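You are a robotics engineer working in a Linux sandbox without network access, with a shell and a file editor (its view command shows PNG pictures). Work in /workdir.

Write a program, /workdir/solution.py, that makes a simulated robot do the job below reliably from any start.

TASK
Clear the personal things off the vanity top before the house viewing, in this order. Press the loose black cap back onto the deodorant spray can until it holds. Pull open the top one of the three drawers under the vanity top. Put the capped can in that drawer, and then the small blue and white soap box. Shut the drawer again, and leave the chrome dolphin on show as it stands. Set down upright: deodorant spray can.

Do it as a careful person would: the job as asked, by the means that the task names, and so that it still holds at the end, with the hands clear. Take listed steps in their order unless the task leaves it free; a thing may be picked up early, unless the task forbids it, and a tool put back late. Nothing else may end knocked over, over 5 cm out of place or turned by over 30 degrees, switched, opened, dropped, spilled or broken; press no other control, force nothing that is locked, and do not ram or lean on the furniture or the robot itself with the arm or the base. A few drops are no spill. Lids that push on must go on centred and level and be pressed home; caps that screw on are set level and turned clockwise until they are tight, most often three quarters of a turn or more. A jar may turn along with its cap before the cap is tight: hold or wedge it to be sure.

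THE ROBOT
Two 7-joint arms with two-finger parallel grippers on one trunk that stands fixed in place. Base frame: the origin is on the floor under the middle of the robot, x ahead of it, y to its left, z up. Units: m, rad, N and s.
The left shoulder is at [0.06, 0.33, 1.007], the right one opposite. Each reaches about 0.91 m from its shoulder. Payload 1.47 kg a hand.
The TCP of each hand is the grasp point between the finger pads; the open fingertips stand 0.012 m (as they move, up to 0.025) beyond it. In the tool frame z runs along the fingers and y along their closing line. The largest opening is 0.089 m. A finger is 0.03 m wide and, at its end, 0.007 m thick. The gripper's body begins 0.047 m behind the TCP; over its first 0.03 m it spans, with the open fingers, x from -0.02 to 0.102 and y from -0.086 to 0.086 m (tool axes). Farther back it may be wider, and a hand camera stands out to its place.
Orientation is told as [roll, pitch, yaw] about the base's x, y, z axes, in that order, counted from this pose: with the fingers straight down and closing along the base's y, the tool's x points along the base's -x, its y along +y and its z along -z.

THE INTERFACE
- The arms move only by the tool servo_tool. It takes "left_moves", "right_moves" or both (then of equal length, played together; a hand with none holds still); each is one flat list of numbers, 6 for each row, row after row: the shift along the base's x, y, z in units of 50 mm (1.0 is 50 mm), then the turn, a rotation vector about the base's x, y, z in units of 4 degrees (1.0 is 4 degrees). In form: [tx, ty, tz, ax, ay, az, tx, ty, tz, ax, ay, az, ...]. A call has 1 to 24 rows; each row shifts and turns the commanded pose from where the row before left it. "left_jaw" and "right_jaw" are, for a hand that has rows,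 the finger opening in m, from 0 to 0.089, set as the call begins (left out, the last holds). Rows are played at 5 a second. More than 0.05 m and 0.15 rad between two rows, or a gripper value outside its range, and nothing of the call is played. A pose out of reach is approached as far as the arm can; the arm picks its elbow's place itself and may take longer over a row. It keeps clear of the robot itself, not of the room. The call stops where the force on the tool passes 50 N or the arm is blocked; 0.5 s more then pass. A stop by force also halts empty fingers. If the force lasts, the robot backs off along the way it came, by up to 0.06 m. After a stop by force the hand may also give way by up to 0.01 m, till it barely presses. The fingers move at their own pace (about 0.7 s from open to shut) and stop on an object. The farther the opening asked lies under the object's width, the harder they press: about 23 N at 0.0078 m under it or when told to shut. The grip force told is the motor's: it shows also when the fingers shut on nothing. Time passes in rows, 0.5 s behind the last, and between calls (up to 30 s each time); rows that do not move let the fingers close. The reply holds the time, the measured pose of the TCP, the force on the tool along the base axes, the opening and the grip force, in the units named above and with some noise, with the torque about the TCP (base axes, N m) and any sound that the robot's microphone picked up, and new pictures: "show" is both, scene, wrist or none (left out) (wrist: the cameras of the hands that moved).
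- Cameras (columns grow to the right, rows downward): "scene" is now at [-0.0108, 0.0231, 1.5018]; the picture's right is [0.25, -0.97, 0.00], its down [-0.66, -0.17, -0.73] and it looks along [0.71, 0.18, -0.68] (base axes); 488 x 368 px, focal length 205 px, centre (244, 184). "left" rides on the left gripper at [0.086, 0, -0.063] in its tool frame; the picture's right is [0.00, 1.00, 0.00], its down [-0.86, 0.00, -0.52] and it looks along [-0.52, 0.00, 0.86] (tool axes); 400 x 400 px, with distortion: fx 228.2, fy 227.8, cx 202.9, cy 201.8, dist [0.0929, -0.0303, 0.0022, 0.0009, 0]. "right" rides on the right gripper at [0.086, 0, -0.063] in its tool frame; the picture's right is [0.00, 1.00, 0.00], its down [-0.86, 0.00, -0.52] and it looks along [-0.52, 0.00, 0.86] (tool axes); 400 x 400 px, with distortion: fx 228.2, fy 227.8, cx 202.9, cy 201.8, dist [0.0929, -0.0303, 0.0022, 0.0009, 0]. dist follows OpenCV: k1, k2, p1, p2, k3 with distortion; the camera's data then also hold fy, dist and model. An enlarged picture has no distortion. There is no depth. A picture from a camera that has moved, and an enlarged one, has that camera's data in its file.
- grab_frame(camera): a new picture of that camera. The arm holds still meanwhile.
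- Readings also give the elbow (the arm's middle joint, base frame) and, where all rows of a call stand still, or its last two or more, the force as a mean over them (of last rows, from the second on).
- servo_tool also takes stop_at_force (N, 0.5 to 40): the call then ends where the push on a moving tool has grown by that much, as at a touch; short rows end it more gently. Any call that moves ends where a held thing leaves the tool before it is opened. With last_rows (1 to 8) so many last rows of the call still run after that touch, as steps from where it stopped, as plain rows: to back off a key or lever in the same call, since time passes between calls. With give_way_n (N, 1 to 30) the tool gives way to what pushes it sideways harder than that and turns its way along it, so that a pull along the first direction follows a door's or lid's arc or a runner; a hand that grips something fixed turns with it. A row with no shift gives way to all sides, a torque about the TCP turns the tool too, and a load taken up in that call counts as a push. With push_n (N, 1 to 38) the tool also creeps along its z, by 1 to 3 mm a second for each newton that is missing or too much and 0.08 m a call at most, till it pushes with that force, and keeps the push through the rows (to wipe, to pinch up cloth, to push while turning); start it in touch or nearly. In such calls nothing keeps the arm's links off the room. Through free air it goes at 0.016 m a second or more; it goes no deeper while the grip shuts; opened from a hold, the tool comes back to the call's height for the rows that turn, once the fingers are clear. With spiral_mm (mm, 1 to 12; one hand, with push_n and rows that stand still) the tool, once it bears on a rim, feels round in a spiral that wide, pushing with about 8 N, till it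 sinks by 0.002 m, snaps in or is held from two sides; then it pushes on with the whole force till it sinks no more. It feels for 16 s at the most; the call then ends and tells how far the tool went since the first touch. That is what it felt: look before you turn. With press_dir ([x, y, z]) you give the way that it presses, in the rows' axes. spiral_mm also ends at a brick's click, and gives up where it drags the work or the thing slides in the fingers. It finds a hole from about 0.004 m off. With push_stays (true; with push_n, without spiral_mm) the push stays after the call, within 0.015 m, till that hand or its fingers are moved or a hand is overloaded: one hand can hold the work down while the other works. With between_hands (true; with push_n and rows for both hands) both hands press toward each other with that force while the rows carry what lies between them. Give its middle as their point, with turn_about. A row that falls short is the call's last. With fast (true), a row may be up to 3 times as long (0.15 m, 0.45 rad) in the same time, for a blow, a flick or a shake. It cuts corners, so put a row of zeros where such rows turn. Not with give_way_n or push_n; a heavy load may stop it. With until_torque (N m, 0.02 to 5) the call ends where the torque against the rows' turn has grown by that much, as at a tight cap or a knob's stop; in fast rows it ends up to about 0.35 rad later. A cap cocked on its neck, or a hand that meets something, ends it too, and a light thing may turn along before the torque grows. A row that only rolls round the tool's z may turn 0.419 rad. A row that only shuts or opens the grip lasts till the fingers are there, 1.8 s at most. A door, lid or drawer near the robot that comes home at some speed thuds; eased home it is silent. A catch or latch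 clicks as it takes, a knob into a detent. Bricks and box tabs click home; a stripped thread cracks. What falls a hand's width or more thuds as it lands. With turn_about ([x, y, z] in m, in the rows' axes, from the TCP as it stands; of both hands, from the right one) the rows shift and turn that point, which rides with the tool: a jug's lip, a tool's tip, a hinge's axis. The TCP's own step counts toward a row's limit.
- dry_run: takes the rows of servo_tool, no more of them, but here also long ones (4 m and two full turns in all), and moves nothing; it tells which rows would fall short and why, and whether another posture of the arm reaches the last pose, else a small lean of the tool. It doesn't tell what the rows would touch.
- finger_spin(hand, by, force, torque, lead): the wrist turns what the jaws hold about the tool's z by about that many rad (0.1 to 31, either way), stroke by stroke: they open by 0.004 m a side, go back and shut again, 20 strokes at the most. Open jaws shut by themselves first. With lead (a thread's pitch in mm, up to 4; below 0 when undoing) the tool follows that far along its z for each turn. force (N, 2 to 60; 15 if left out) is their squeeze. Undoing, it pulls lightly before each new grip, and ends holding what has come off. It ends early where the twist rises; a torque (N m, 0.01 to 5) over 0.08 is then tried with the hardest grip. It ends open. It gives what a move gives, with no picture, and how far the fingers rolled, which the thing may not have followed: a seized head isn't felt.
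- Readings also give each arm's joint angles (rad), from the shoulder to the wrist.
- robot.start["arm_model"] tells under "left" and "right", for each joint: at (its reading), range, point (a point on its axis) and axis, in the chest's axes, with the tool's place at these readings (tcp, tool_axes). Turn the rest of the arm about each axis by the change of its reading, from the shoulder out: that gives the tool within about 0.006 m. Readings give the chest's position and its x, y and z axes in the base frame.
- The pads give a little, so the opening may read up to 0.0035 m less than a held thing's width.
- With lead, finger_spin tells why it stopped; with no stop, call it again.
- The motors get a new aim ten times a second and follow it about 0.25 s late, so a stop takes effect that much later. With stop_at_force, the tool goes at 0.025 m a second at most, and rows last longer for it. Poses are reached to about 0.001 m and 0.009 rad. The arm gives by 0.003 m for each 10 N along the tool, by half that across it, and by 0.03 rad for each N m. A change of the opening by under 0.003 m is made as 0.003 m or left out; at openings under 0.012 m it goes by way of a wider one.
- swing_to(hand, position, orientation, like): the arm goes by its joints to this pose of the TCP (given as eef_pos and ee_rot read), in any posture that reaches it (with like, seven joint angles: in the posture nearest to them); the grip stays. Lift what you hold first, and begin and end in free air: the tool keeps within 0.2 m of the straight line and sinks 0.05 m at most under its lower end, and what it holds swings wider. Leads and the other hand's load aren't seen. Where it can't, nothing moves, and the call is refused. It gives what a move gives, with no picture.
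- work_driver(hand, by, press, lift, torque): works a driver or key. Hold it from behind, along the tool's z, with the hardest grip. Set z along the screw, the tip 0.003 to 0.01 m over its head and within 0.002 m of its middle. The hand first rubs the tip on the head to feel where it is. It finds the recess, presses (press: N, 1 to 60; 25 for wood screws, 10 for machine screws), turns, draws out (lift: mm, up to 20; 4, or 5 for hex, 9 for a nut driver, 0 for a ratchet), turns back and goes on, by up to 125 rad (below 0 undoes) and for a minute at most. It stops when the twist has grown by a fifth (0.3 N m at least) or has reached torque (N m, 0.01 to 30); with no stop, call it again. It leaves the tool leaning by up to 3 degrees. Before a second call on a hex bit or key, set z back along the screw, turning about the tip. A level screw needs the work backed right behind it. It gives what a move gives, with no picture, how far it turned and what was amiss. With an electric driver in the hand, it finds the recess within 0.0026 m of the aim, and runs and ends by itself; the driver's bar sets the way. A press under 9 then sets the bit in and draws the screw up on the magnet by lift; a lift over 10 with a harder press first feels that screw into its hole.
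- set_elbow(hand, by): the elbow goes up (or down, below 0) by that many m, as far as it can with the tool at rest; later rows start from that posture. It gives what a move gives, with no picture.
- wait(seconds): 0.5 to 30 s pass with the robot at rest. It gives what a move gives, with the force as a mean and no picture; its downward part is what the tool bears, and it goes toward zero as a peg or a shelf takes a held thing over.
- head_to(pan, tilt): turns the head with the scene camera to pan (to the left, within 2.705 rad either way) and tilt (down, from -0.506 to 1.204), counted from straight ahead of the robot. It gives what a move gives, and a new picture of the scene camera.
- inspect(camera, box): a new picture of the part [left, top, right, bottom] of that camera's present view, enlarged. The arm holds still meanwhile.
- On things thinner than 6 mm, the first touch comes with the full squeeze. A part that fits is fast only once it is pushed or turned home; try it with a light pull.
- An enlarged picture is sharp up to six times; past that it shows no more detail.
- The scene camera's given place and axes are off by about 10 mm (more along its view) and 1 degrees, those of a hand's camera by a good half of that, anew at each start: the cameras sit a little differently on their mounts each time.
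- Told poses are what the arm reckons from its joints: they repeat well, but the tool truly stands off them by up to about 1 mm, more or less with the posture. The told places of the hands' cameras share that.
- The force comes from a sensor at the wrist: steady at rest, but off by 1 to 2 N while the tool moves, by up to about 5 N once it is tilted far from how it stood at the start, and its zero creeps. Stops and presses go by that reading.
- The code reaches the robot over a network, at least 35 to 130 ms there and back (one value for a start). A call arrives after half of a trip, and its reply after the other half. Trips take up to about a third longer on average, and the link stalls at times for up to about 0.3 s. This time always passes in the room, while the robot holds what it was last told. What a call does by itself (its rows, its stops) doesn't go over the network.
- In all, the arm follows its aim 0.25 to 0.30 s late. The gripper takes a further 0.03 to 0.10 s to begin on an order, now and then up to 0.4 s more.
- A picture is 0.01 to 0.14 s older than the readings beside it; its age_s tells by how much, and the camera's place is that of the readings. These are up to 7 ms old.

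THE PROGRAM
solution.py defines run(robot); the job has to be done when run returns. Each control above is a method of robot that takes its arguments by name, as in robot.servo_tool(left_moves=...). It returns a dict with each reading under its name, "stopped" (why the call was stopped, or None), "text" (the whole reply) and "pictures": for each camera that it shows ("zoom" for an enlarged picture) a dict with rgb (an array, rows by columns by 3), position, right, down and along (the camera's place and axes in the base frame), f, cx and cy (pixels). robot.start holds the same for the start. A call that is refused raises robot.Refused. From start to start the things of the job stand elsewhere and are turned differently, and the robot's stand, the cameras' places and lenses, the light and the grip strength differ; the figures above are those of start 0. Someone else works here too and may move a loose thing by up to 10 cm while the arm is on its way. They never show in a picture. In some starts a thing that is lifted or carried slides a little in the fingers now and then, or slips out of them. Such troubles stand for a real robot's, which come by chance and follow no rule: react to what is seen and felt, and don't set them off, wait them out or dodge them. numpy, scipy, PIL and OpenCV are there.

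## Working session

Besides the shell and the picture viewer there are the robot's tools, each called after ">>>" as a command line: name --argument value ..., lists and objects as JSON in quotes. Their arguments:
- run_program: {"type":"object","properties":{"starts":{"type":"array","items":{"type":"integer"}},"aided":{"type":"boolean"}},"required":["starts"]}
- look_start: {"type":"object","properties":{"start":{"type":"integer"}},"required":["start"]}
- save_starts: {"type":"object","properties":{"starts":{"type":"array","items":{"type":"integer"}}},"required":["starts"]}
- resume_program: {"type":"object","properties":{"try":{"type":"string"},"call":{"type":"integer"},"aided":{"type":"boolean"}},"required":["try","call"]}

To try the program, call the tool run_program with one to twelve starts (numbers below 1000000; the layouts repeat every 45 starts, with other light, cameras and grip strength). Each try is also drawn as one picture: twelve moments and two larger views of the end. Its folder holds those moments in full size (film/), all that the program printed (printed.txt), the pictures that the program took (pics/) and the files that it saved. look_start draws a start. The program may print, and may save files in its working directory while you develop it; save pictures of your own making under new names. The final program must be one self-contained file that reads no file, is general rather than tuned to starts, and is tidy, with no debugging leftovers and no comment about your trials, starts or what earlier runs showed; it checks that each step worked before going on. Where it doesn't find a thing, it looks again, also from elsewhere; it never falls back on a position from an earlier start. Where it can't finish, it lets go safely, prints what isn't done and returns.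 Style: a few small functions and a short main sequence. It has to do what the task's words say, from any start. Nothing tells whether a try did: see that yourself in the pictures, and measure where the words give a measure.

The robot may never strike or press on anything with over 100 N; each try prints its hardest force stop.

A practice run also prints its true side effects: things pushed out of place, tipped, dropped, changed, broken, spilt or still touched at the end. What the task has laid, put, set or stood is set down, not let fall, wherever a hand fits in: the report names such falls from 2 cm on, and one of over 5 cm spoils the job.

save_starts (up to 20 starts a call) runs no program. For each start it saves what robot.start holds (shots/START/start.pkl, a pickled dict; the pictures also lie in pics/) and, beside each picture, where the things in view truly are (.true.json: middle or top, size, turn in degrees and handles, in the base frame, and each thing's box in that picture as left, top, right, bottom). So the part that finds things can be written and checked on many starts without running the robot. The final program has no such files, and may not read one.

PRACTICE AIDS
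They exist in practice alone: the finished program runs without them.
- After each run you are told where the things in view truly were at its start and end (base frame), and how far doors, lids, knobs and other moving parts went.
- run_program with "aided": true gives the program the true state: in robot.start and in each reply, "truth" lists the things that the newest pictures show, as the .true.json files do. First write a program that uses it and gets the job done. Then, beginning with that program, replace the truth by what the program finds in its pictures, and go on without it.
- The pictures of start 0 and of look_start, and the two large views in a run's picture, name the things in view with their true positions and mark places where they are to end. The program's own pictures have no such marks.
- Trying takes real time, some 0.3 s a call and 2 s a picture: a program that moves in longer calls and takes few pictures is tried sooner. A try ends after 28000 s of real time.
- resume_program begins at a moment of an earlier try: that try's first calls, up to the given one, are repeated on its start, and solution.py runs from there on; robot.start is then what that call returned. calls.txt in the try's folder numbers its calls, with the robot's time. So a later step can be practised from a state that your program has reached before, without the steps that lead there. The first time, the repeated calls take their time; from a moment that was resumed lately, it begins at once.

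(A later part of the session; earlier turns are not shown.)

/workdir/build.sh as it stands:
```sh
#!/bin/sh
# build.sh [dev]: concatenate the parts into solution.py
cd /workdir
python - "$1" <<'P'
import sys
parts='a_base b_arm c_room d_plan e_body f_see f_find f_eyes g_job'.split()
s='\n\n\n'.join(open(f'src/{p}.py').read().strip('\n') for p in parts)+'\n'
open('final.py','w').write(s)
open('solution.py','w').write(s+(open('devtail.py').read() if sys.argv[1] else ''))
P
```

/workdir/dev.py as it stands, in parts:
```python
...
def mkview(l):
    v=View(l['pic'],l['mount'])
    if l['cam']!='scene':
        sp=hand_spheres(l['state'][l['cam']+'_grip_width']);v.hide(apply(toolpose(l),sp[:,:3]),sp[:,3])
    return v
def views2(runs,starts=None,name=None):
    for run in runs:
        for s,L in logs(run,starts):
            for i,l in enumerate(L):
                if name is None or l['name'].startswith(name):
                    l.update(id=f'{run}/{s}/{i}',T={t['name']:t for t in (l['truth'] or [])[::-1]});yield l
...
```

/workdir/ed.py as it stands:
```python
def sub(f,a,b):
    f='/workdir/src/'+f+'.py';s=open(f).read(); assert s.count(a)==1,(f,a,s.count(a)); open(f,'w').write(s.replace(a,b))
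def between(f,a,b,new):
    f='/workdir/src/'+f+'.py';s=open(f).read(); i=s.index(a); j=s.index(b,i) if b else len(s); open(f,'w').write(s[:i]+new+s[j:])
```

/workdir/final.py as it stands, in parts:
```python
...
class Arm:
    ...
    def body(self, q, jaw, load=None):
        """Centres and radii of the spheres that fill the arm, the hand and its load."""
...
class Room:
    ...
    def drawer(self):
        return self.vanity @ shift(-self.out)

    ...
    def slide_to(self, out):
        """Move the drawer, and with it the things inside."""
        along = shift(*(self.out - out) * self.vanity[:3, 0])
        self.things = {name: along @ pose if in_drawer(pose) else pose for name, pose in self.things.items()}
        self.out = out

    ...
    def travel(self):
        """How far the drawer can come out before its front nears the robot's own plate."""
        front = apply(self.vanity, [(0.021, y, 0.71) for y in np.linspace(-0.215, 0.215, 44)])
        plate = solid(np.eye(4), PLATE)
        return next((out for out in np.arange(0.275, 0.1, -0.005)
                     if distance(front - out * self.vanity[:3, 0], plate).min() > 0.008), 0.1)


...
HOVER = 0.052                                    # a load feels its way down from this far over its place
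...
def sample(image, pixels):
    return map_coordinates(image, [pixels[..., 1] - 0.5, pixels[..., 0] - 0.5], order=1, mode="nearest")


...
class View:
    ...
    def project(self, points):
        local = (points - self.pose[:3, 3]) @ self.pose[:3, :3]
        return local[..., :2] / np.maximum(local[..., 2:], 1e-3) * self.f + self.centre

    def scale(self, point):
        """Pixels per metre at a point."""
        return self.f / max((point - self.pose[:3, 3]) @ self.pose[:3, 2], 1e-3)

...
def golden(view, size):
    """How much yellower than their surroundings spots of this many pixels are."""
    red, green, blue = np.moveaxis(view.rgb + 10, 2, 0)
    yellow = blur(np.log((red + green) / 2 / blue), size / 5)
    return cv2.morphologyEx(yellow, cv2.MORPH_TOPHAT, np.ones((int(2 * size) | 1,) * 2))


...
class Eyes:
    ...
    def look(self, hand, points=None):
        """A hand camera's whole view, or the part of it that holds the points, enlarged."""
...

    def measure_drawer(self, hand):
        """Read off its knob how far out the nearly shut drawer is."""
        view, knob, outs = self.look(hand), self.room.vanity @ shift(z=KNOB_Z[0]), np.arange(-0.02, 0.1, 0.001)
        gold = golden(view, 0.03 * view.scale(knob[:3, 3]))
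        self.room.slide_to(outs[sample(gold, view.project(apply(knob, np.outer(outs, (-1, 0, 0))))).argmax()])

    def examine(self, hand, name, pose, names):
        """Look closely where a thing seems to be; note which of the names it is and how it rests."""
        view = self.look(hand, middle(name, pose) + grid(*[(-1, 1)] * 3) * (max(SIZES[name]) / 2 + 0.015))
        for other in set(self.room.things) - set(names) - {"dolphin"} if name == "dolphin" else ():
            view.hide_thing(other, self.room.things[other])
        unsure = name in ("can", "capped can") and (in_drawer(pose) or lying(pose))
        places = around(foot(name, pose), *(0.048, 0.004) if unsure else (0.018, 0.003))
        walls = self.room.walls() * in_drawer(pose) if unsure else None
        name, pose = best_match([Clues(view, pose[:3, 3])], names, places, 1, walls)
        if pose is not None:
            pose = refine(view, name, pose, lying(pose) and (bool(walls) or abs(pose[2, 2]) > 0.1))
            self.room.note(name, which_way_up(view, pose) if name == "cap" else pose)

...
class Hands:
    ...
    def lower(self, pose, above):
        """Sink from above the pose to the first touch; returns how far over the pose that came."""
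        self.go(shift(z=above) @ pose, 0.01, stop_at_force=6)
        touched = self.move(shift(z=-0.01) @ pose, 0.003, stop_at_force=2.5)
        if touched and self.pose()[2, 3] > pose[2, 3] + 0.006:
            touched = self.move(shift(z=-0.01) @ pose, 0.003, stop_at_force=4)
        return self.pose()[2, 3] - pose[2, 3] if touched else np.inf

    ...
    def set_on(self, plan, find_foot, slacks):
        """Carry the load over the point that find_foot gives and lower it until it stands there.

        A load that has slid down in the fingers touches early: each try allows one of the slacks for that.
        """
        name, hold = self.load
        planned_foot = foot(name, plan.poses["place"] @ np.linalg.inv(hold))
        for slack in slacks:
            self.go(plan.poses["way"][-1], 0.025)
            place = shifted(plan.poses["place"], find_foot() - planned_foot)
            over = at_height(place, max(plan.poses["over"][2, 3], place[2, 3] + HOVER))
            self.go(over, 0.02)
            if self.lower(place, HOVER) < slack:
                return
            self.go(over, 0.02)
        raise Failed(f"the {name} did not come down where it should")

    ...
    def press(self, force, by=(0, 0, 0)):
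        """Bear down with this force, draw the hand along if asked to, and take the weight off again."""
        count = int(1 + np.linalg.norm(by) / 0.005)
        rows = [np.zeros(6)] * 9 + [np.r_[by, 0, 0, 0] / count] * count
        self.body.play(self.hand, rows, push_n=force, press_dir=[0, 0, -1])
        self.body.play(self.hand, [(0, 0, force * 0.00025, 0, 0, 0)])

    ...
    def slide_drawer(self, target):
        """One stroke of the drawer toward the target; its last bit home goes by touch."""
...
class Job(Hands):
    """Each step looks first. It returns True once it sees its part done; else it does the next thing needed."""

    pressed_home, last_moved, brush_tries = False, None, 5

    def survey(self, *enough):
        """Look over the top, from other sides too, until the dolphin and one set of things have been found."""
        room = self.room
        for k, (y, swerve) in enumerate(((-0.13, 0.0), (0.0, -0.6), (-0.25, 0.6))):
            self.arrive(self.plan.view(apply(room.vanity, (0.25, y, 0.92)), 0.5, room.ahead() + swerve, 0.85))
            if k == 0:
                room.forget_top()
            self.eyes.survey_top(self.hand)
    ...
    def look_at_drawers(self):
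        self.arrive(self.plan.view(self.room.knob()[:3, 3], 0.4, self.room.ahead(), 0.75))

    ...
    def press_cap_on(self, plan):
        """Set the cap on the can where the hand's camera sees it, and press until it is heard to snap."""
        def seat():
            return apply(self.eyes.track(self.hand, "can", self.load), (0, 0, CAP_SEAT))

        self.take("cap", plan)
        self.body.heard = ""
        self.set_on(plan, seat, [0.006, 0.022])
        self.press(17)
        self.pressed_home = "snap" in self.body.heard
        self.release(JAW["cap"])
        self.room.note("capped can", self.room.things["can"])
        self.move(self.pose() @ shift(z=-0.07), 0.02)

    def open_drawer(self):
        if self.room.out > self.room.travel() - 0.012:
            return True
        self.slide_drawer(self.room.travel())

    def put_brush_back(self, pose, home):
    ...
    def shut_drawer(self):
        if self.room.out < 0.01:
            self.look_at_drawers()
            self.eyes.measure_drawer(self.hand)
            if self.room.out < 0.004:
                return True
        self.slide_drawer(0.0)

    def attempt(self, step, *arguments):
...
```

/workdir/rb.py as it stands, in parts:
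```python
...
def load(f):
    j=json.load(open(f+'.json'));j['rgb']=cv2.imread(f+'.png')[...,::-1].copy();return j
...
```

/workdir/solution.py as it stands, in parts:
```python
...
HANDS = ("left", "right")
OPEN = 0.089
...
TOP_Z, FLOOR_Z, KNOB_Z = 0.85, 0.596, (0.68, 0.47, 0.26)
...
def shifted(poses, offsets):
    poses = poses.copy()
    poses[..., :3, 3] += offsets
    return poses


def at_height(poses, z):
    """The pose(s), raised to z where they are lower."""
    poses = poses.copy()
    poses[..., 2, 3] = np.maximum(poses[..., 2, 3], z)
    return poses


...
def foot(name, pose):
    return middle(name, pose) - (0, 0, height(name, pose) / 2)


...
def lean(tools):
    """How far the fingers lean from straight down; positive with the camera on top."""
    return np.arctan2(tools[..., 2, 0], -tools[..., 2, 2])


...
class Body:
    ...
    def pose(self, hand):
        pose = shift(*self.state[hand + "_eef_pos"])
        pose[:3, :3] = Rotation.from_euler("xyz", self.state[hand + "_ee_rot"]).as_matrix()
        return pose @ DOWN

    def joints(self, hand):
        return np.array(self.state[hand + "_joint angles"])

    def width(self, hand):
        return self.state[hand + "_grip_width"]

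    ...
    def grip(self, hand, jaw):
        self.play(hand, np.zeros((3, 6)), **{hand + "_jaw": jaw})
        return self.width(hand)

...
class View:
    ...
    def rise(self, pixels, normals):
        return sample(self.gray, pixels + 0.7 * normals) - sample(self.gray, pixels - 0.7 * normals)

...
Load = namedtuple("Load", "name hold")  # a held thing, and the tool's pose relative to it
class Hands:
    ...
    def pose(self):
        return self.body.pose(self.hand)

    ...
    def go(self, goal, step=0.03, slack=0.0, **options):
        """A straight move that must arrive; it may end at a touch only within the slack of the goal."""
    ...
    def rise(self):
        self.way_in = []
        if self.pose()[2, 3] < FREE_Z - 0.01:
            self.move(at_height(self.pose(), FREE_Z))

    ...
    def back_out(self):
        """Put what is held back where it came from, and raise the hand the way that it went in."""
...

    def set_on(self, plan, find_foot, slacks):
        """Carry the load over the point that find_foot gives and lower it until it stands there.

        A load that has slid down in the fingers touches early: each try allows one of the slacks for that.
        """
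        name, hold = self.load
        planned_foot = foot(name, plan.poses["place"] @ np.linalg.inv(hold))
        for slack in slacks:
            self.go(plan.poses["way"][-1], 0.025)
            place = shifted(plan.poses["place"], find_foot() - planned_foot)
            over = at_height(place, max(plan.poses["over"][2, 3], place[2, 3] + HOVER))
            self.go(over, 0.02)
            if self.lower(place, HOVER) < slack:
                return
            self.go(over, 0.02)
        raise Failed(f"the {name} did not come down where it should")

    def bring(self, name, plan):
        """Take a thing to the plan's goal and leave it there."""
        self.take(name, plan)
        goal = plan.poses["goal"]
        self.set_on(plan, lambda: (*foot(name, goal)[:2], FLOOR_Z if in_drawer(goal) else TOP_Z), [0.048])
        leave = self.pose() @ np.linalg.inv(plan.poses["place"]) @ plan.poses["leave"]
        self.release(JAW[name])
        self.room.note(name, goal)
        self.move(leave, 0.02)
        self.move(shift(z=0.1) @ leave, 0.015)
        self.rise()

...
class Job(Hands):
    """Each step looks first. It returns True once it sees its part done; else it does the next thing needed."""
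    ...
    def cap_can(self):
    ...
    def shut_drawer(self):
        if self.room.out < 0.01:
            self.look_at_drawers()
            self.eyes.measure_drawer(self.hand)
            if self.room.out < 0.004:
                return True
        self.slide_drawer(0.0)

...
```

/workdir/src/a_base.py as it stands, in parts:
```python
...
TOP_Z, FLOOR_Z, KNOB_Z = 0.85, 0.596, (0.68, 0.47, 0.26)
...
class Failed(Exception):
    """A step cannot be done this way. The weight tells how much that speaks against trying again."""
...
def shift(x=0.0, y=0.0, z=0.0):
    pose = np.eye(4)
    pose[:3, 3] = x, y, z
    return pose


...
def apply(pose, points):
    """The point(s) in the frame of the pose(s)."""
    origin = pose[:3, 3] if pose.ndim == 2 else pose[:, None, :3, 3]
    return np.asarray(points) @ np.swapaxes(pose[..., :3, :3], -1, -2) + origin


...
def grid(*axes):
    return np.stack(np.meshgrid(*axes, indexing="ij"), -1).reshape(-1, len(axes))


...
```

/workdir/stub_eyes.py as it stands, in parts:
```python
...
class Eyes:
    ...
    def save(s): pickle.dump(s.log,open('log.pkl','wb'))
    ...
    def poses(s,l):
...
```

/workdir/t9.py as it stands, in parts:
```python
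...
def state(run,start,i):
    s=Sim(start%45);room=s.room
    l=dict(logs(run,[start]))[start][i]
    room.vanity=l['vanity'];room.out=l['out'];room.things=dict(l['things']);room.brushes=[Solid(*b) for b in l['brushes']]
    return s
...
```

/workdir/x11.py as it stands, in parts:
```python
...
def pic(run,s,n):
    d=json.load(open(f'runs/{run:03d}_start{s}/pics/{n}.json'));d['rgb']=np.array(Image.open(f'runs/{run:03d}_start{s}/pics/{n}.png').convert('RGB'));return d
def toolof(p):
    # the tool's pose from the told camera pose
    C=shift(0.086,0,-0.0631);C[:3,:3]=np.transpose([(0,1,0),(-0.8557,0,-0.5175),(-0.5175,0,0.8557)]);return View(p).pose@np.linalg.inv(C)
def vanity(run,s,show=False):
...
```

```bash
cd /workdir; export OMP_NUM_THREADS=1 OPENBLAS_NUM_THREADS=1; cp -r src src_old11; grep -l "push 30" runs/0[34]*/notes.txt | wc -l; ls runs/0[34]*/notes.txt | wc -l; ls runs/050_start342/pics | tr '\n' ' '
python - <<'E'
from ed import *
sub('g_job','''        A load that has slid down in the fingers touches early: each try allows one of the slacks for that.
        """''','''        A load that has slid down in the fingers touches early: each try allows one of the slacks for that.
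        Returns how early the touch came.
        """''')
sub('g_job','''            if self.lower(place, HOVER) < slack:
                return
''','''            if (early := self.lower(place, HOVER)) < slack:
                return early
''')
sub('g_job','''        self.set_on(plan, seat, [0.006, 0.022])
        self.press(17)
        self.pressed_home = "snap" in self.body.heard
''','''        early = self.set_on(plan, seat, [0.006, 0.022])
        self.press(17)
        self.pressed_home = "snap" in self.body.heard
        if early > 0.006 and not self.pressed_home:
            raise Failed("the cap did not sit square on the can")
''')
sub('g_job','''    pressed_home, last_moved, brush_tries = False, None, 5
''','''    pressed_home, drawer_jogged, last_moved, brush_tries = False, False, None, 5
''')
sub('g_job','''    def open_drawer(self):
        if self.room.out > self.room.travel() - 0.012:
            return True
        self.slide_drawer(self.room.travel())
''','''    def check_drawer(self):
        self.drawer_jogged = False
        self.look_at_drawers()
        self.eyes.measure_drawer(self.hand)

    def work_drawer(self, target):
        """Slide the drawer. A grip that fails may have pushed it, which calls for a look."""
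        self.drawer_jogged = True
        self.slide_drawer(target)
        self.drawer_jogged = False

    def open_drawer(self):
        if self.drawer_jogged:
            self.check_drawer()
        if self.room.out > self.room.travel() - 0.012:
            return True
        self.work_drawer(self.room.travel())
''')
sub('g_job','''        if self.room.out < 0.01:
            self.look_at_drawers()
            self.eyes.measure_drawer(self.hand)
            if self.room.out < 0.004:
                return True
        self.slide_drawer(0.0)
''','''        if self.drawer_jogged or self.room.out < 0.01:
            self.check_drawer()
        if self.room.out < 0.004:
            return True
        self.work_drawer(0.0)
''')
between('f_eyes','    def measure_drawer','    def examine','''    def measure_drawer(self, hand):
        """Read off its knob how far out the drawer is, near where it was thought to be."""
        room, view = self.room, self.look(hand)
        outs = np.arange(max(room.out - 0.08, -0.02), max(room.out + 0.03, 0.1), 0.001)
        knobs = apply(room.vanity, grid(-outs, [0], KNOB_Z[:1]))
        gold = sample(golden(view, 0.03 * view.scale(knobs.mean(0))), view.project(knobs))
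        if gold.max() > 0.12:
            room.slide_to(outs[gold.argmax()])

''')
E
grep -n "^def grid" -A5 src/a_base.py
cat > x12.py <<'E'
from dev import *
import sys
for run in range(28,50):
  for l in views2([run],None,'measure_drawer'):
    view=mkview(l);out=l['out'];outs = np.arange(max(out - 0.08, -0.02), max(out + 0.03, 0.1), 0.001)
    knobs = apply(l['vanity'], grid(-outs, [0], KNOB_Z[:1]))
    gold = sample(golden(view, 0.03 * view.scale(knobs.mean(0))), view.project(knobs))
    knob=l['vanity']@shift(z=KNOB_Z[0]);g0=sample(golden(view, 0.03 * view.scale(knob[:3, 3])),view.project(knobs))
    print(l['id'],round(out,4),'new',outs[gold.argmax()].round(3),'old',outs[g0.argmax()].round(3),gold.max().round(2),np.median(gold).round(3),[t.get('now') for t in l['truth'] or [] if t['name']=='vanity top drawer'][:1])
E
timeout 200 python x12.py | tail -70
```

```text
1
79
000_left.json 000_left.png 000_right.json 000_right.png 000_scene.json 000_scene.png 001_zoom.json 001_zoom.png 006_zoom.json 006_zoom.png 011_scene.json 011_scene.png 019_zoom.json 019_zoom.png 025_zoom.json 025_zoom.png 026_zoom.json 026_zoom.png 027_zoom.json 027_zoom.png 029_zoom.json 029_zoom.png 031_zoom.json 031_zoom.png 032_zoom.json 032_zoom.png 039_zoom.json 039_zoom.png 042_zoom.json 042_zoom.png 045_zoom.json 045_zoom.png 051_zoom.json 051_zoom.png 060_zoom.json 060_zoom.png 077_zoom.json 077_zoom.png 078_zoom.json 078_zoom.png 079_zoom.json 079_zoom.png 081_zoom.json 081_zoom.png 082_zoom.json 082_zoom.png 092_zoom.json 092_zoom.png 093_zoom.json 093_zoom.png 094_zoom.json 094_zoom.png 096_zoom.json 096_zoom.png 098_zoom.json 098_zoom.png 099_zoom.json 099_zoom.png 107_zoom.json 107_zoom.png 108_zoom.json 108_zoom.png 109_zoom.json 109_zoom.png 111_zoom.json 111_zoom.png 113_zoom.json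 113_zoom.png 114_zoom.json 114_zoom.png 120_zoom.json 120_zoom.png 121_zoom.json 121_zoom.png 122_zoom.json 122_zoom.png 124_zoom.json 124_zoom.png 125_zoom.json 125_zoom.png 134_zoom.json 134_zoom.png 135_zoom.json 135_zoom.png 136_zoom.json 136_zoom.png 137_zoom.json 137_zoom.png 139_zoom.json 139_zoom.png 140_zoom.json 140_zoom.png 147_zoom.json 147_zoom.png 148_zoom.json 148_zoom.png 149_zoom.json 149_zoom.png 151_zoom.json 151_zoom.png 152_zoom.json 152_zoom.png 153_zoom.json 153_zoom.png 160_zoom.json 160_zoom.png 161_zoom.json 161_zoom.png 162_zoom.json 162_zoom.png 164_zoom.json 164_zoom.png 165_zoom.json 165_zoom.png 173_zoom.json 173_zoom.png 174_zoom.json 174_zoom.png 175_zoom.json 175_zoom.png 177_zoom.json 177_zoom.png 178_zoom.json 178_zoom.png 179_zoom.json 179_zoom.png 187_zoom.json 187_zoom.png 188_zoom.json 188_zoom.png 189_zoom.json 189_zoom.png 190_zoom.json 190_zoom.png 192_zoom.json 192_zoom.png 193_zoom.json 193_zoom.png 90:def grid(*axes):
91-    return np.stack(np.meshgrid(*axes, indexing="ij"), -1).reshape(-1, len(axes))
92-
93-
94-def around(point, span, step):
95-    steps = np.arange(-span, span + 1e-6, step)
35/91/51 0.0004 new -0.001 old 0.0 0.33 0.088 [-0.0]
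35/97/43 0.0008 new 0.0 old 0.0 0.36 0.108 [0.0]
35/98/52 0.0001 new -0.001 old -0.001 0.32 0.089 [-0.0]
35/103/42 0.0006 new -0.001 old -0.001 0.36 0.094 [-0.0]
35/104/116 0.0005 new -0.006 old -0.006 0.31 0.098 [0.0]
35/112/50 0.0004 new -0.002 old -0.002 0.33 0.01 [-0.0]
35/120/64 0.0008 new -0.002 old -0.002 0.33 0.102 [-0.0]
35/123/51 0.0018 new 0.0 old 0.0 0.33 0.111 [-0.0]
35/124/79 0.0004 new 0.0 old 0.0 0.36 0.098 [-0.0]
35/130/72 0.0004 new -0.002 old -0.002 0.32 0.094 [-0.0]
35/132/42 0.0004 new -0.002 old -0.002 0.33 0.09 [-0.0]
35/134/42 0.0001 new -0.002 old -0.002 0.35 0.097 [-0.0]
36/135/63 0.0002 new -0.003 old -0.003 0.35 0.089 [-0.0]
36/137/49 0.0023 new 0.001 old 0.001 0.35 0.111 [-0.0]
36/138/49 0.0024 new -0.002 old -0.002 0.35 0.098 [0.0]
36/139/42 0.0026 new -0.003 old -0.003 0.31 0.093 [-0.0]
36/141/42 0.001 new -0.003 old -0.003 0.31 0.074 [-0.0]
36/145/42 -0.0012 new -0.001 old -0.001 0.31 0.01 [0.0]
36/146/63 0.0012 new 0.0 old 0.0 0.32 0.086 [-0.0]
36/150/42 0.0015 new 0.0 old 0.0 0.3 0.099 [-0.0]
36/151/42 0.0014 new -0.002 old -0.002 0.32 0.09 [-0.0]
36/152/53 0.0003 new 0.0 old 0.0 0.32 0.095 [-0.0]
36/153/42 0.0007 new 0.0 old 0.0 0.34 0.099 [0.0003]
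36/154/42 0.0005 new -0.002 old -0.002 0.33 0.104 [-0.0]
37/201/42 0.0018 new -0.003 old -0.003 0.33 0.092 [0.0]
37/203/42 0.0014 new 0.0 old 0.0 0.3 0.077 [0.0]
37/204/42 0.0003 new -0.002 old -0.002 0.32 0.09 [-0.0]
37/205/63 -0.0005 new -0.002 old -0.002 0.37 0.101 [-0.0]
37/206/70 -0.0002 new -0.002 old -0.002 0.35 0.098 [-0.0]
37/207/58 0.0005 new 0.0 old 0.0 0.33 0.092 [-0.0]
37/208/57 0.0007 new -0.003 old -0.003 0.34 0.006 [-0.0]
37/209/47 -0.0001 new -0.003 old -0.003 0.35 0.095 [-0.0]
37/211/50 -0.0004 new -0.002 old -0.002 0.31 0.082 [-0.0]
37/212/86 0.0006 new -0.001 old -0.001 0.35 0.105 [0.0]
37/215/49 -0.0002 new -0.002 old -0.002 0.38 0.115 [-0.0]
39/226/51 0.0001 new -0.002 old -0.002 0.33 0.081 [-0.0]
39/230/42 0.0007 new 0.0 old 0.0 0.33 0.018 [-0.0]
39/234/42 0.0021 new 0.0 old 0.0 0.33 0.011 [-0.0]
39/237/42 0.0011 new -0.004 old -0.004 0.32 0.105 [-0.0]
39/239/51 0.001 new -0.002 old -0.001 0.34 0.102 [-0.0]
39/245/42 -0.0006 new -0.003 old -0.003 0.28 0.013 [-0.0]
39/261/42 0.0007 new -0.001 old -0.001 0.32 0.096 [-0.0]
39/262/66 0.0008 new 0.001 old 0.001 0.34 0.114 [-0.0]
39/263/42 0.0016 new -0.003 old -0.003 0.35 0.085 [-0.0]
39/264/53 0.001 new -0.007 old -0.009 0.3 0.108 [-0.0]
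39/266/42 0.0013 new -0.002 old -0.002 0.32 0.098 [0.0]
39/268/71 0.0011 new -0.001 old -0.001 0.34 0.096 [-0.0]
42/5/112 0.0033 new 0.001 old 0.002 0.32 0.021 [-0.0]
42/38/154 0.0023 new 0.001 old 0.001 0.29 0.095 [0.0029]
43/5/77 0.0017 new -0.001 old -0.001 0.35 0.02 [-0.0]
46/329/63 0.0007 new -0.002 old -0.002 0.34 0.093 [-0.0]
46/333/48 -0.0 new 0.0 old 0.0 0.36 0.116 [-0.0]
48/329/322 0.0008 new -0.004 old -0.004 0.32 0.096 [-0.0]
49/333/4 0.0003 new 0.0 old 0.0 0.35 0.102 [-0.0]
49/333/5 0.0013 new -0.001 old -0.001 0.36 0.109 [0.0004]
```

```bash
cd /workdir; export OMP_NUM_THREADS=1 OPENBLAS_NUM_THREADS=1; python - <<'E'
from ed import *
sub('f_eyes','if gold.max() > 0.12:','if gold.max() > 0.2:')
E
python - <<'E'
from x11 import *
r=vanity(50,342);pickle.dump(r[2],open('van342.pkl','wb'));print(r[2].round(3))
T={n:toolof(pic(50,342,n+'_zoom')) for n in('042','045','051','060')};pickle.dump(T,open('tools342.pkl','wb'))
for n in T: print(n,T[n][:3,3].round(3),lean(T[n]).round(2))
pickle.dump(vanity(50,340)[2],open('van340.pkl','wb'))
E
./build.sh dev; cat >> solution.py <<'E'

def _run(robot):
    now=robot.start;robot.start=pickle.load(open('/workdir/shots/340/start.pkl','rb'))
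    J=Job(robot);J.body.state.update(now);room=J.room;J.hand='left'
    room.vanity=pickle.load(open('/workdir/van340.pkl','rb'));room.out=0.125
    room.things['capped can']=shift(0.601-0.015,-0.122,FLOOR_Z)
    for h in HANDS: J.body.grip(h,OPEN);J.eyes.look(h)
    J.drawer_jogged=True
    for k in range(5):
        try:
            r=J.shut_drawer();print(k,r,room.out)
            if r: break
        except Failed as e:
            J.back_out();J.rise()
    J.rise()
E
cat shots/342/pics/000_scene.true.json | head -c 900
```

```text
[[ 1.     0.002  0.     0.631]
 [-0.002  1.     0.     0.06 ]
 [ 0.     0.     1.     0.   ]
 [ 0.     0.     0.     1.   ]]
042 [ 0.767 -0.202  0.91 ] 1.1
045 [ 0.78  -0.15   0.884] 1.11
051 [ 0.738 -0.165  1.078] 1.1
060 [ 0.738 -0.165  1.079] 1.1
{"time_s": 0.0, "things": [{"name": "deodorant can", "centre": [0.739, -0.056, 0.927], "size": [0.048, 0.048, 0.154], "yaw": 93.0, "tilt": 0, "foot_top_z": [0.85, 1.004], "box": [316, 142, 336, 179]}, {"name": "vanity top drawer", "centre": [0.793, 0.06, 0.638], "handles": [[0.632, 0.06, 0.68]], "moves": "slides", "axis": [-1.0, 0.0, 0.0], "now": 0.0, "shut_open": [0.0, 0.293], "box": [237, 188, 343, 238]}, {"name": "soap box", "centre": [0.89, 0.107, 0.867], "size": [0.092, 0.062, 0.034], "yaw": 65.0, "tilt": 0, "foot_top_z": [0.85, 0.884], "box": [278, 136, 300, 153]}]}
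```

>>> resume_program --try "runs/050_start340" --call 366 --aided true

```text
start 340: the program ran to its end; ended at 986 s after 32 calls; force stops 0; side effects: none; picture: runs/053_start340/film.png
truly, at the start (base frame, m): deodorant can middle [0.632, -0.013, 0.927], turned -16.0 degrees; vanity top drawer middle [0.743, 0.01, 0.638], slid to 0.0 (shut 0.0, open 0.293); soap box middle [0.888, 0.069, 0.867], turned 117.0 degrees
truly, at the end (base frame, m): vanity top drawer middle [0.743, 0.01, 0.638], slid to -0.0 (shut 0.0, open 0.293)
truly, parts that move: vanity top drawer slides from 0 (shut) to 293 (open) mm: 0 at the start, 0 to 109.8 on the way, -0 at the end; vanity middle drawer slides from 0 (shut) to 293 (open) mm: 0 at the start, 0 to 0 on the way, 0 at the end
0 None 0.001107333149457157
1 True -0.005999999999999988
 t 985.8 pics 4 real 63
```

```bash
cd /workdir; ./build.sh dev; cat >> solution.py <<'E'

def _run(robot):
    now=robot.start;robot.start=pickle.load(open('/workdir/shots/342/start.pkl','rb'))
    J=Job(robot);J.body.state.update(now);room=J.room
    J.hand=min(HANDS,key=lambda h:-J.body.joints(h)[0])
    room.vanity=pickle.load(open('/workdir/van342.pkl','rb'));T=pickle.load(open('/workdir/tools342.pkl','rb'))
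    pick=T['045'];cap=shift(*pick[:2,3],TOP_Z)
    room.things['can']=shift(0.739,-0.056,TOP_Z)
    J.load=Load('cap',np.linalg.inv(cap)@pick)
    J.way_carried=[pick,shift(z=.035)@pick,at_height(pick,1.078),T['051'],at_height(J.pose(),T['051'][2,3]),shift(z=0.02)@J.pose()]
    J.way_in=[T['042'],pick@shift(z=-0.06)]
    print(J.hand,J.pose()[:3,3],J.body.width(J.hand))
    J.press(17);print('heard',J.body.heard)
    J.back_out();J.rise()
    for h in HANDS: J.body.grip(h,OPEN);J.eyes.look(h)
    for k in range(5):
        try:
            r=J.cap_can();print(k,r,list(room.things))
            if r: break
        except Failed as e:
            J.back_out();J.rise()
    J.rise()
E
```

```text
(no output)
```

>>> resume_program --try "runs/050_start342" --call 51 --aided true

```text
start 342: the program ran to its end; ended at 127 s after 7 calls; force stops 0; side effects: none; picture: runs/054_start342/film.png
truly, at the start (base frame, m): deodorant can middle [0.739, -0.056, 0.927], turned 93.0 degrees; vanity top drawer middle [0.793, 0.06, 0.638], slid to 0.0 (shut 0.0, open 0.293); soap box middle [0.89, 0.107, 0.867], turned 65.0 degrees
truly, at the end (base frame, m): deodorant can middle [0.739, -0.056, 0.927], turned 93.0 degrees; vanity top drawer middle [0.793, 0.06, 0.638], slid to 0.0 (shut 0.0, open 0.293); soap box middle [0.89, 0.107, 0.867], turned 65.0 degrees; lid middle [0.824, 0.02, 0.881], turned 176.0 degrees
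truly, parts that move: vanity top drawer slides from 0 (shut) to 293 (open) mm: 0 at the start, 0 to 0 on the way, 0 at the end
right [ 0.7395 -0.0557  1.0224] 0.0464
heard 
 STOP 127.0 stopped in row 4 (right hand): the held thing left the tool; the commanded pose is now the measured one
 trouble 127.0 #-1 the cap slipped out of the fingers
Traceback (most recent call last):
  File "solution.py", line 1911, in run
    try: _run(robot)
         ~~~~^^^^^^^
  File "solution.py", line 1928, in _run
    J.back_out();J.rise()
    ~~~~~~~~~~^^
  File "solution.py", line 1555, in back_out
    self.move(pose, 0.02, stop_at_force=10)
    ~~~~~~~~~^^^^^^^^^^^^^^^^^^^^^^^^^^^^^^
  File "solution.py", line 1498, in move
    raise Slipped(f"the {name} slipped out of the fingers")
<run_path>.Slipped: the cap slipped out of the fingers
 t 127.0 pics 0 real 22
```

View /workdir/runs/054_start342/film.png

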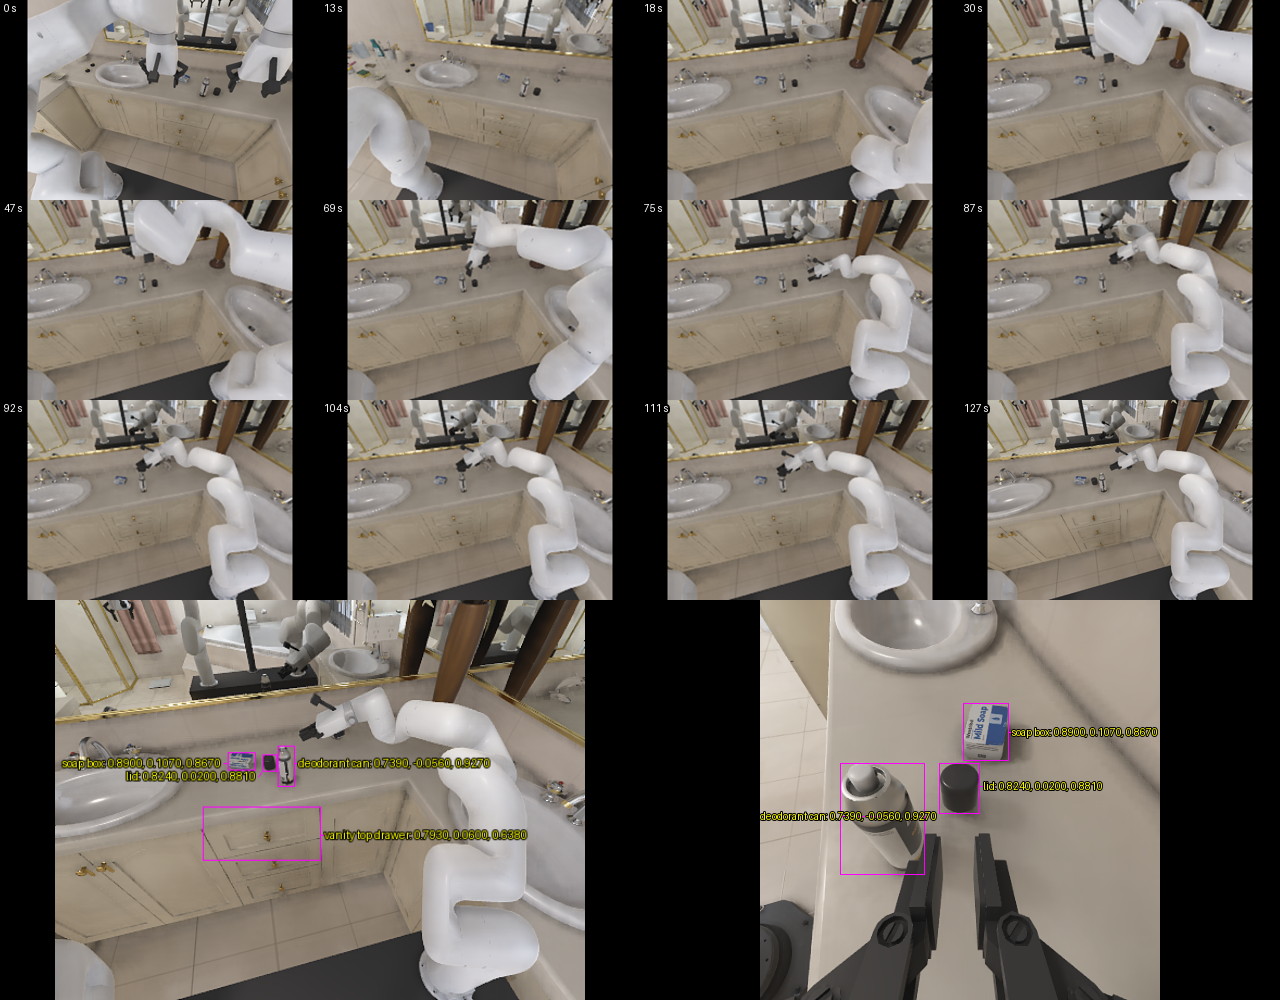

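```bash
cd /workdir; cat runs/054_start342/calls.txt | tail -9; python - <<'E'
from PIL import Image
ims=[Image.open(f'runs/050_start342/pics/{n}_zoom.png') for n in('045','051','060')]
W=Image.new('RGB',(1200,400))
for i,m in enumerate(ims): W.paste(m.resize((400,400)),(400*i,0))
W.save('v/b.png')
E
```

```text
50 107.5 s servo_tool
51 108.7 s servo_tool
52 111.3 s servo_tool
53 112.1 s servo_tool
54 113.7 s servo_tool
55 116.3 s servo_tool
56 121.5 s servo_tool
57 124.1 s servo_tool
58 127.0 s servo_tool
```

View /workdir/v/b.png

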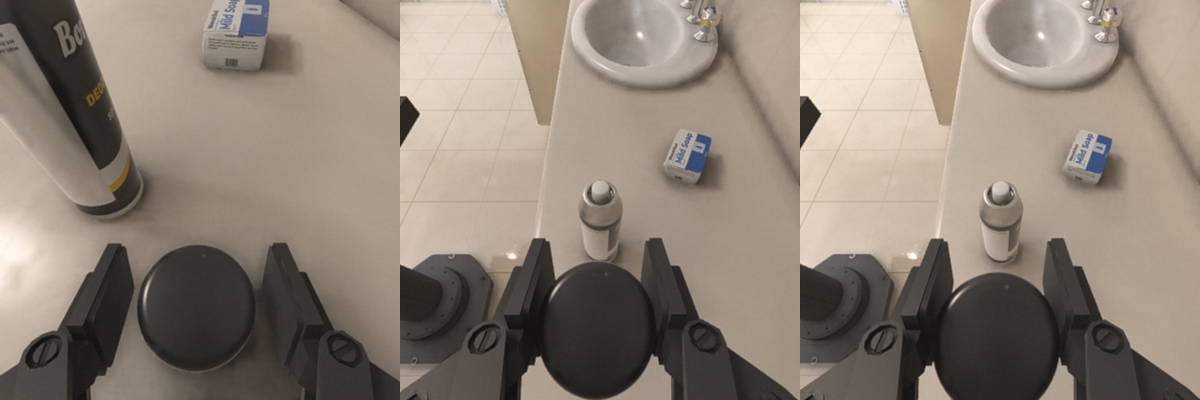

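```bash
cd /workdir; python - <<'E'
import glob,re
n=0
for f in sorted(glob.glob('runs/0[2-4]*/notes.txt')):
    L=open(f).read().split('\n')
    for i,l in enumerate(L):
        if ' push 17' in l:
            lows=[x for x in L[max(i-8,0):i] if ' lower ' in x]
            if not lows: continue
            n+=1
            vals=[float(x.split()[2]) for x in lows]
            snap=any('snap' in x for x in L[i-4:i+3])
            if max(vals)>0.006 or not snap: print(f,vals,snap)
print(n)
E
grep -n "class Failed" -A14 src/a_base.py
```

```text
runs/035_start112/notes.txt [0.0168, 0.0014] True
runs/037_start205/notes.txt [0.0101, 0.01] False
82
28:class Failed(Exception):
29-    """A step cannot be done this way. The weight tells how much that speaks against trying again."""
30-    weight = 1
31-
32-
33-class Slipped(Failed):
34-    """A held thing has left the fingers."""
35-    weight = 0
36-
37-
38-class Stuck(Failed):
39-    """A thing was not found from any side, or no way is left to take it where it belongs."""
40-    weight = 3
41-
42-
```

```bash
cd /workdir; python - <<'E'
from ed import *
between('g_job','    def set_on(','    def bring(','''    def set_on(self, plan, find_foot, slack, tries=1):
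        """Carry the load over the point that find_foot gives and lower it until it stands there.

        A load that has slid down in the fingers touches early, which is allowed within the slack.
        """
        name, hold = self.load
        planned_foot = foot(name, plan.poses["place"] @ np.linalg.inv(hold))
        for _ in range(tries):
            self.go(plan.poses["way"][-1], 0.025)
            place = shifted(plan.poses["place"], find_foot() - planned_foot)
            over = at_height(place, max(plan.poses["over"][2, 3], place[2, 3] + HOVER))
            self.go(over, 0.02)
            if self.lower(place, HOVER) < slack:
                return
            self.go(over, 0.02)
        raise Failed(f"the {name} did not come down where it should")

''')
sub('g_job','else TOP_Z), [0.048])','else TOP_Z), 0.048)')
sub('g_job','''        early = self.set_on(plan, seat, [0.006, 0.022])
''','''        self.set_on(plan, seat, 0.006, tries=2)
''')
sub('g_job','''        if early > 0.006 and not self.pressed_home:
            raise Failed("the cap did not sit square on the can")
''','')
E
diff -r src_old11 src; ./build.sh dev; cat >> solution.py <<'E'

def _run(robot):
    now=robot.start;robot.start=pickle.load(open('/workdir/shots/342/start.pkl','rb'))
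    J=Job(robot);J.body.state.update(now);room=J.room
    J.hand=min(HANDS,key=lambda h:-J.body.joints(h)[0])
    room.vanity=pickle.load(open('/workdir/van342.pkl','rb'));T=pickle.load(open('/workdir/tools342.pkl','rb'))
    pick=T['045'];cap=shift(*pick[:2,3],TOP_Z)
    room.things['can']=shift(0.739,-0.056,TOP_Z)
    J.load=Load('cap',np.linalg.inv(cap)@pick)
    J.way_carried=[pick,shift(z=.035)@pick,at_height(pick,1.078),T['051'],at_height(J.pose(),T['051'][2,3]),shift(z=0.02)@J.pose()]
    J.way_in=[T['042'],pick@shift(z=-0.06)]
    with suppress(Failed): J.back_out()
    J.rise()
    for h in HANDS: J.body.grip(h,OPEN);J.eyes.look(h)
    for k in range(5):
        try:
            r=J.cap_can();print(k,r,list(room.things))
            if r: break
        except Failed as e:
            with suppress(Failed): J.back_out()
            J.rise()
    J.rise()
E
```

```text
diff -r src_old11/f_eyes.py src/f_eyes.py
74,77c74,80
<         """Read off its knob how far out the nearly shut drawer is."""
<         view, knob, outs = self.look(hand), self.room.vanity @ shift(z=KNOB_Z[0]), np.arange(-0.02, 0.1, 0.001)
<         gold = golden(view, 0.03 * view.scale(knob[:3, 3]))
<         self.room.slide_to(outs[sample(gold, view.project(apply(knob, np.outer(outs, (-1, 0, 0))))).argmax()])
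---
>         """Read off its knob how far out the drawer is, near where it was thought to be."""
>         room, view = self.room, self.look(hand)
>         outs = np.arange(max(room.out - 0.08, -0.02), max(room.out + 0.03, 0.1), 0.001)
>         knobs = apply(room.vanity, grid(-outs, [0], KNOB_Z[:1]))
>         gold = sample(golden(view, 0.03 * view.scale(knobs.mean(0))), view.project(knobs))
>         if gold.max() > 0.2:
>             room.slide_to(outs[gold.argmax()])
diff -r src_old11/g_job.py src/g_job.py
110c110
<     def set_on(self, plan, find_foot, slacks):
---
>     def set_on(self, plan, find_foot, slack, tries=1):
113c113
<         A load that has slid down in the fingers touches early: each try allows one of the slacks for that.
---
>         A load that has slid down in the fingers touches early, which is allowed within the slack.
117c117
<         for slack in slacks:
---
>         for _ in range(tries):
131c131
<         self.set_on(plan, lambda: (*foot(name, goal)[:2], FLOOR_Z if in_drawer(goal) else TOP_Z), [0.048])
---
>         self.set_on(plan, lambda: (*foot(name, goal)[:2], FLOOR_Z if in_drawer(goal) else TOP_Z), 0.048)
187c187
<     pressed_home, last_moved, brush_tries = False, None, 5
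---
>     pressed_home, drawer_jogged, last_moved, brush_tries = False, False, None, 5
291c291
<         self.set_on(plan, seat, [0.006, 0.022])
---
>         self.set_on(plan, seat, 0.006, tries=2)
297a298,308
>     def check_drawer(self):
>         self.drawer_jogged = False
>         self.look_at_drawers()
>         self.eyes.measure_drawer(self.hand)
> 
>     def work_drawer(self, target):
>         """Slide the drawer. A grip that fails may have pushed it, which calls for a look."""
>         self.drawer_jogged = True
>         self.slide_drawer(target)
>         self.drawer_jogged = False
> 
298a310,311
>         if self.drawer_jogged:
>             self.check_drawer()
301c314
<         self.slide_drawer(self.room.travel())
---
>         self.work_drawer(self.room.travel())
337,342c350,354
<         if self.room.out < 0.01:
<             self.look_at_drawers()
<             self.eyes.measure_drawer(self.hand)
<             if self.room.out < 0.004:
<                 return True
<         self.slide_drawer(0.0)
---
>         if self.drawer_jogged or self.room.out < 0.01:
>             self.check_drawer()
>         if self.room.out < 0.004:
>             return True
>         self.work_drawer(0.0)
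```

>>> resume_program --try "runs/050_start342" --call 51 --aided true

```text
start 342: the program ran to its end; ended at 132 s after 7 calls; force stops 0; side effects: deodorant/cap is still touched; picture: runs/055_start342/film.png
truly, at the start (base frame, m): deodorant can middle [0.739, -0.056, 0.927], turned 93.0 degrees; vanity top drawer middle [0.793, 0.06, 0.638], slid to 0.0 (shut 0.0, open 0.293); soap box middle [0.89, 0.107, 0.867], turned 65.0 degrees
truly, at the end (base frame, m): deodorant can middle [0.739, -0.056, 0.927], turned 93.0 degrees; vanity top drawer middle [0.793, 0.06, 0.638], slid to 0.0 (shut 0.0, open 0.293); soap box middle [0.89, 0.107, 0.867], turned 65.0 degrees; lid middle [0.777, -0.161, 0.872], turned 176.0 degrees; chrome dolphin middle [1.001, -0.32, 0.918], turned 180.0 degrees
truly, parts that move: vanity top drawer slides from 0 (shut) to 293 (open) mm: 0 at the start, 0 to 0 on the way, 0 at the end
Traceback (most recent call last):
  File "solution.py", line 1908, in run
    try: _run(robot)
         ~~~~^^^^^^^
  File "solution.py", line 1923, in _run
    with suppress(Failed): J.back_out()
                           ~~~~~~~~~~^^
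  File "solution.py", line 1557, in back_out
    self.room.note(load.name, pick @ np.linalg.inv(load.hold))
    ~~~~~~~~~~~~~~^^^^^^^^^^^^^^^^^^^^^^^^^^^^^^^^^^^^^^^^^^^^
  File "solution.py", line 1870, in g
    r=f(*a,**k);after(r,*a,**k);return r
                ~~~~~^^^^^^^^^^
  File "solution.py", line 1893, in _note
    for t in (LOG[-1]['truth'] or []):
              ~~~^^^^
IndexError: list index out of range
 t 131.5 pics 0 real 25
```

```bash
cd /workdir; ./build.sh; cp solution.py keep_clean4.py; python -m pyflakes solution.py 2>&1 | head; awk 'length>114' solution.py | wc -l; wc -l solution.py
```

```text
python3.13: No module named pyflakes
0
1861 solution.py
```

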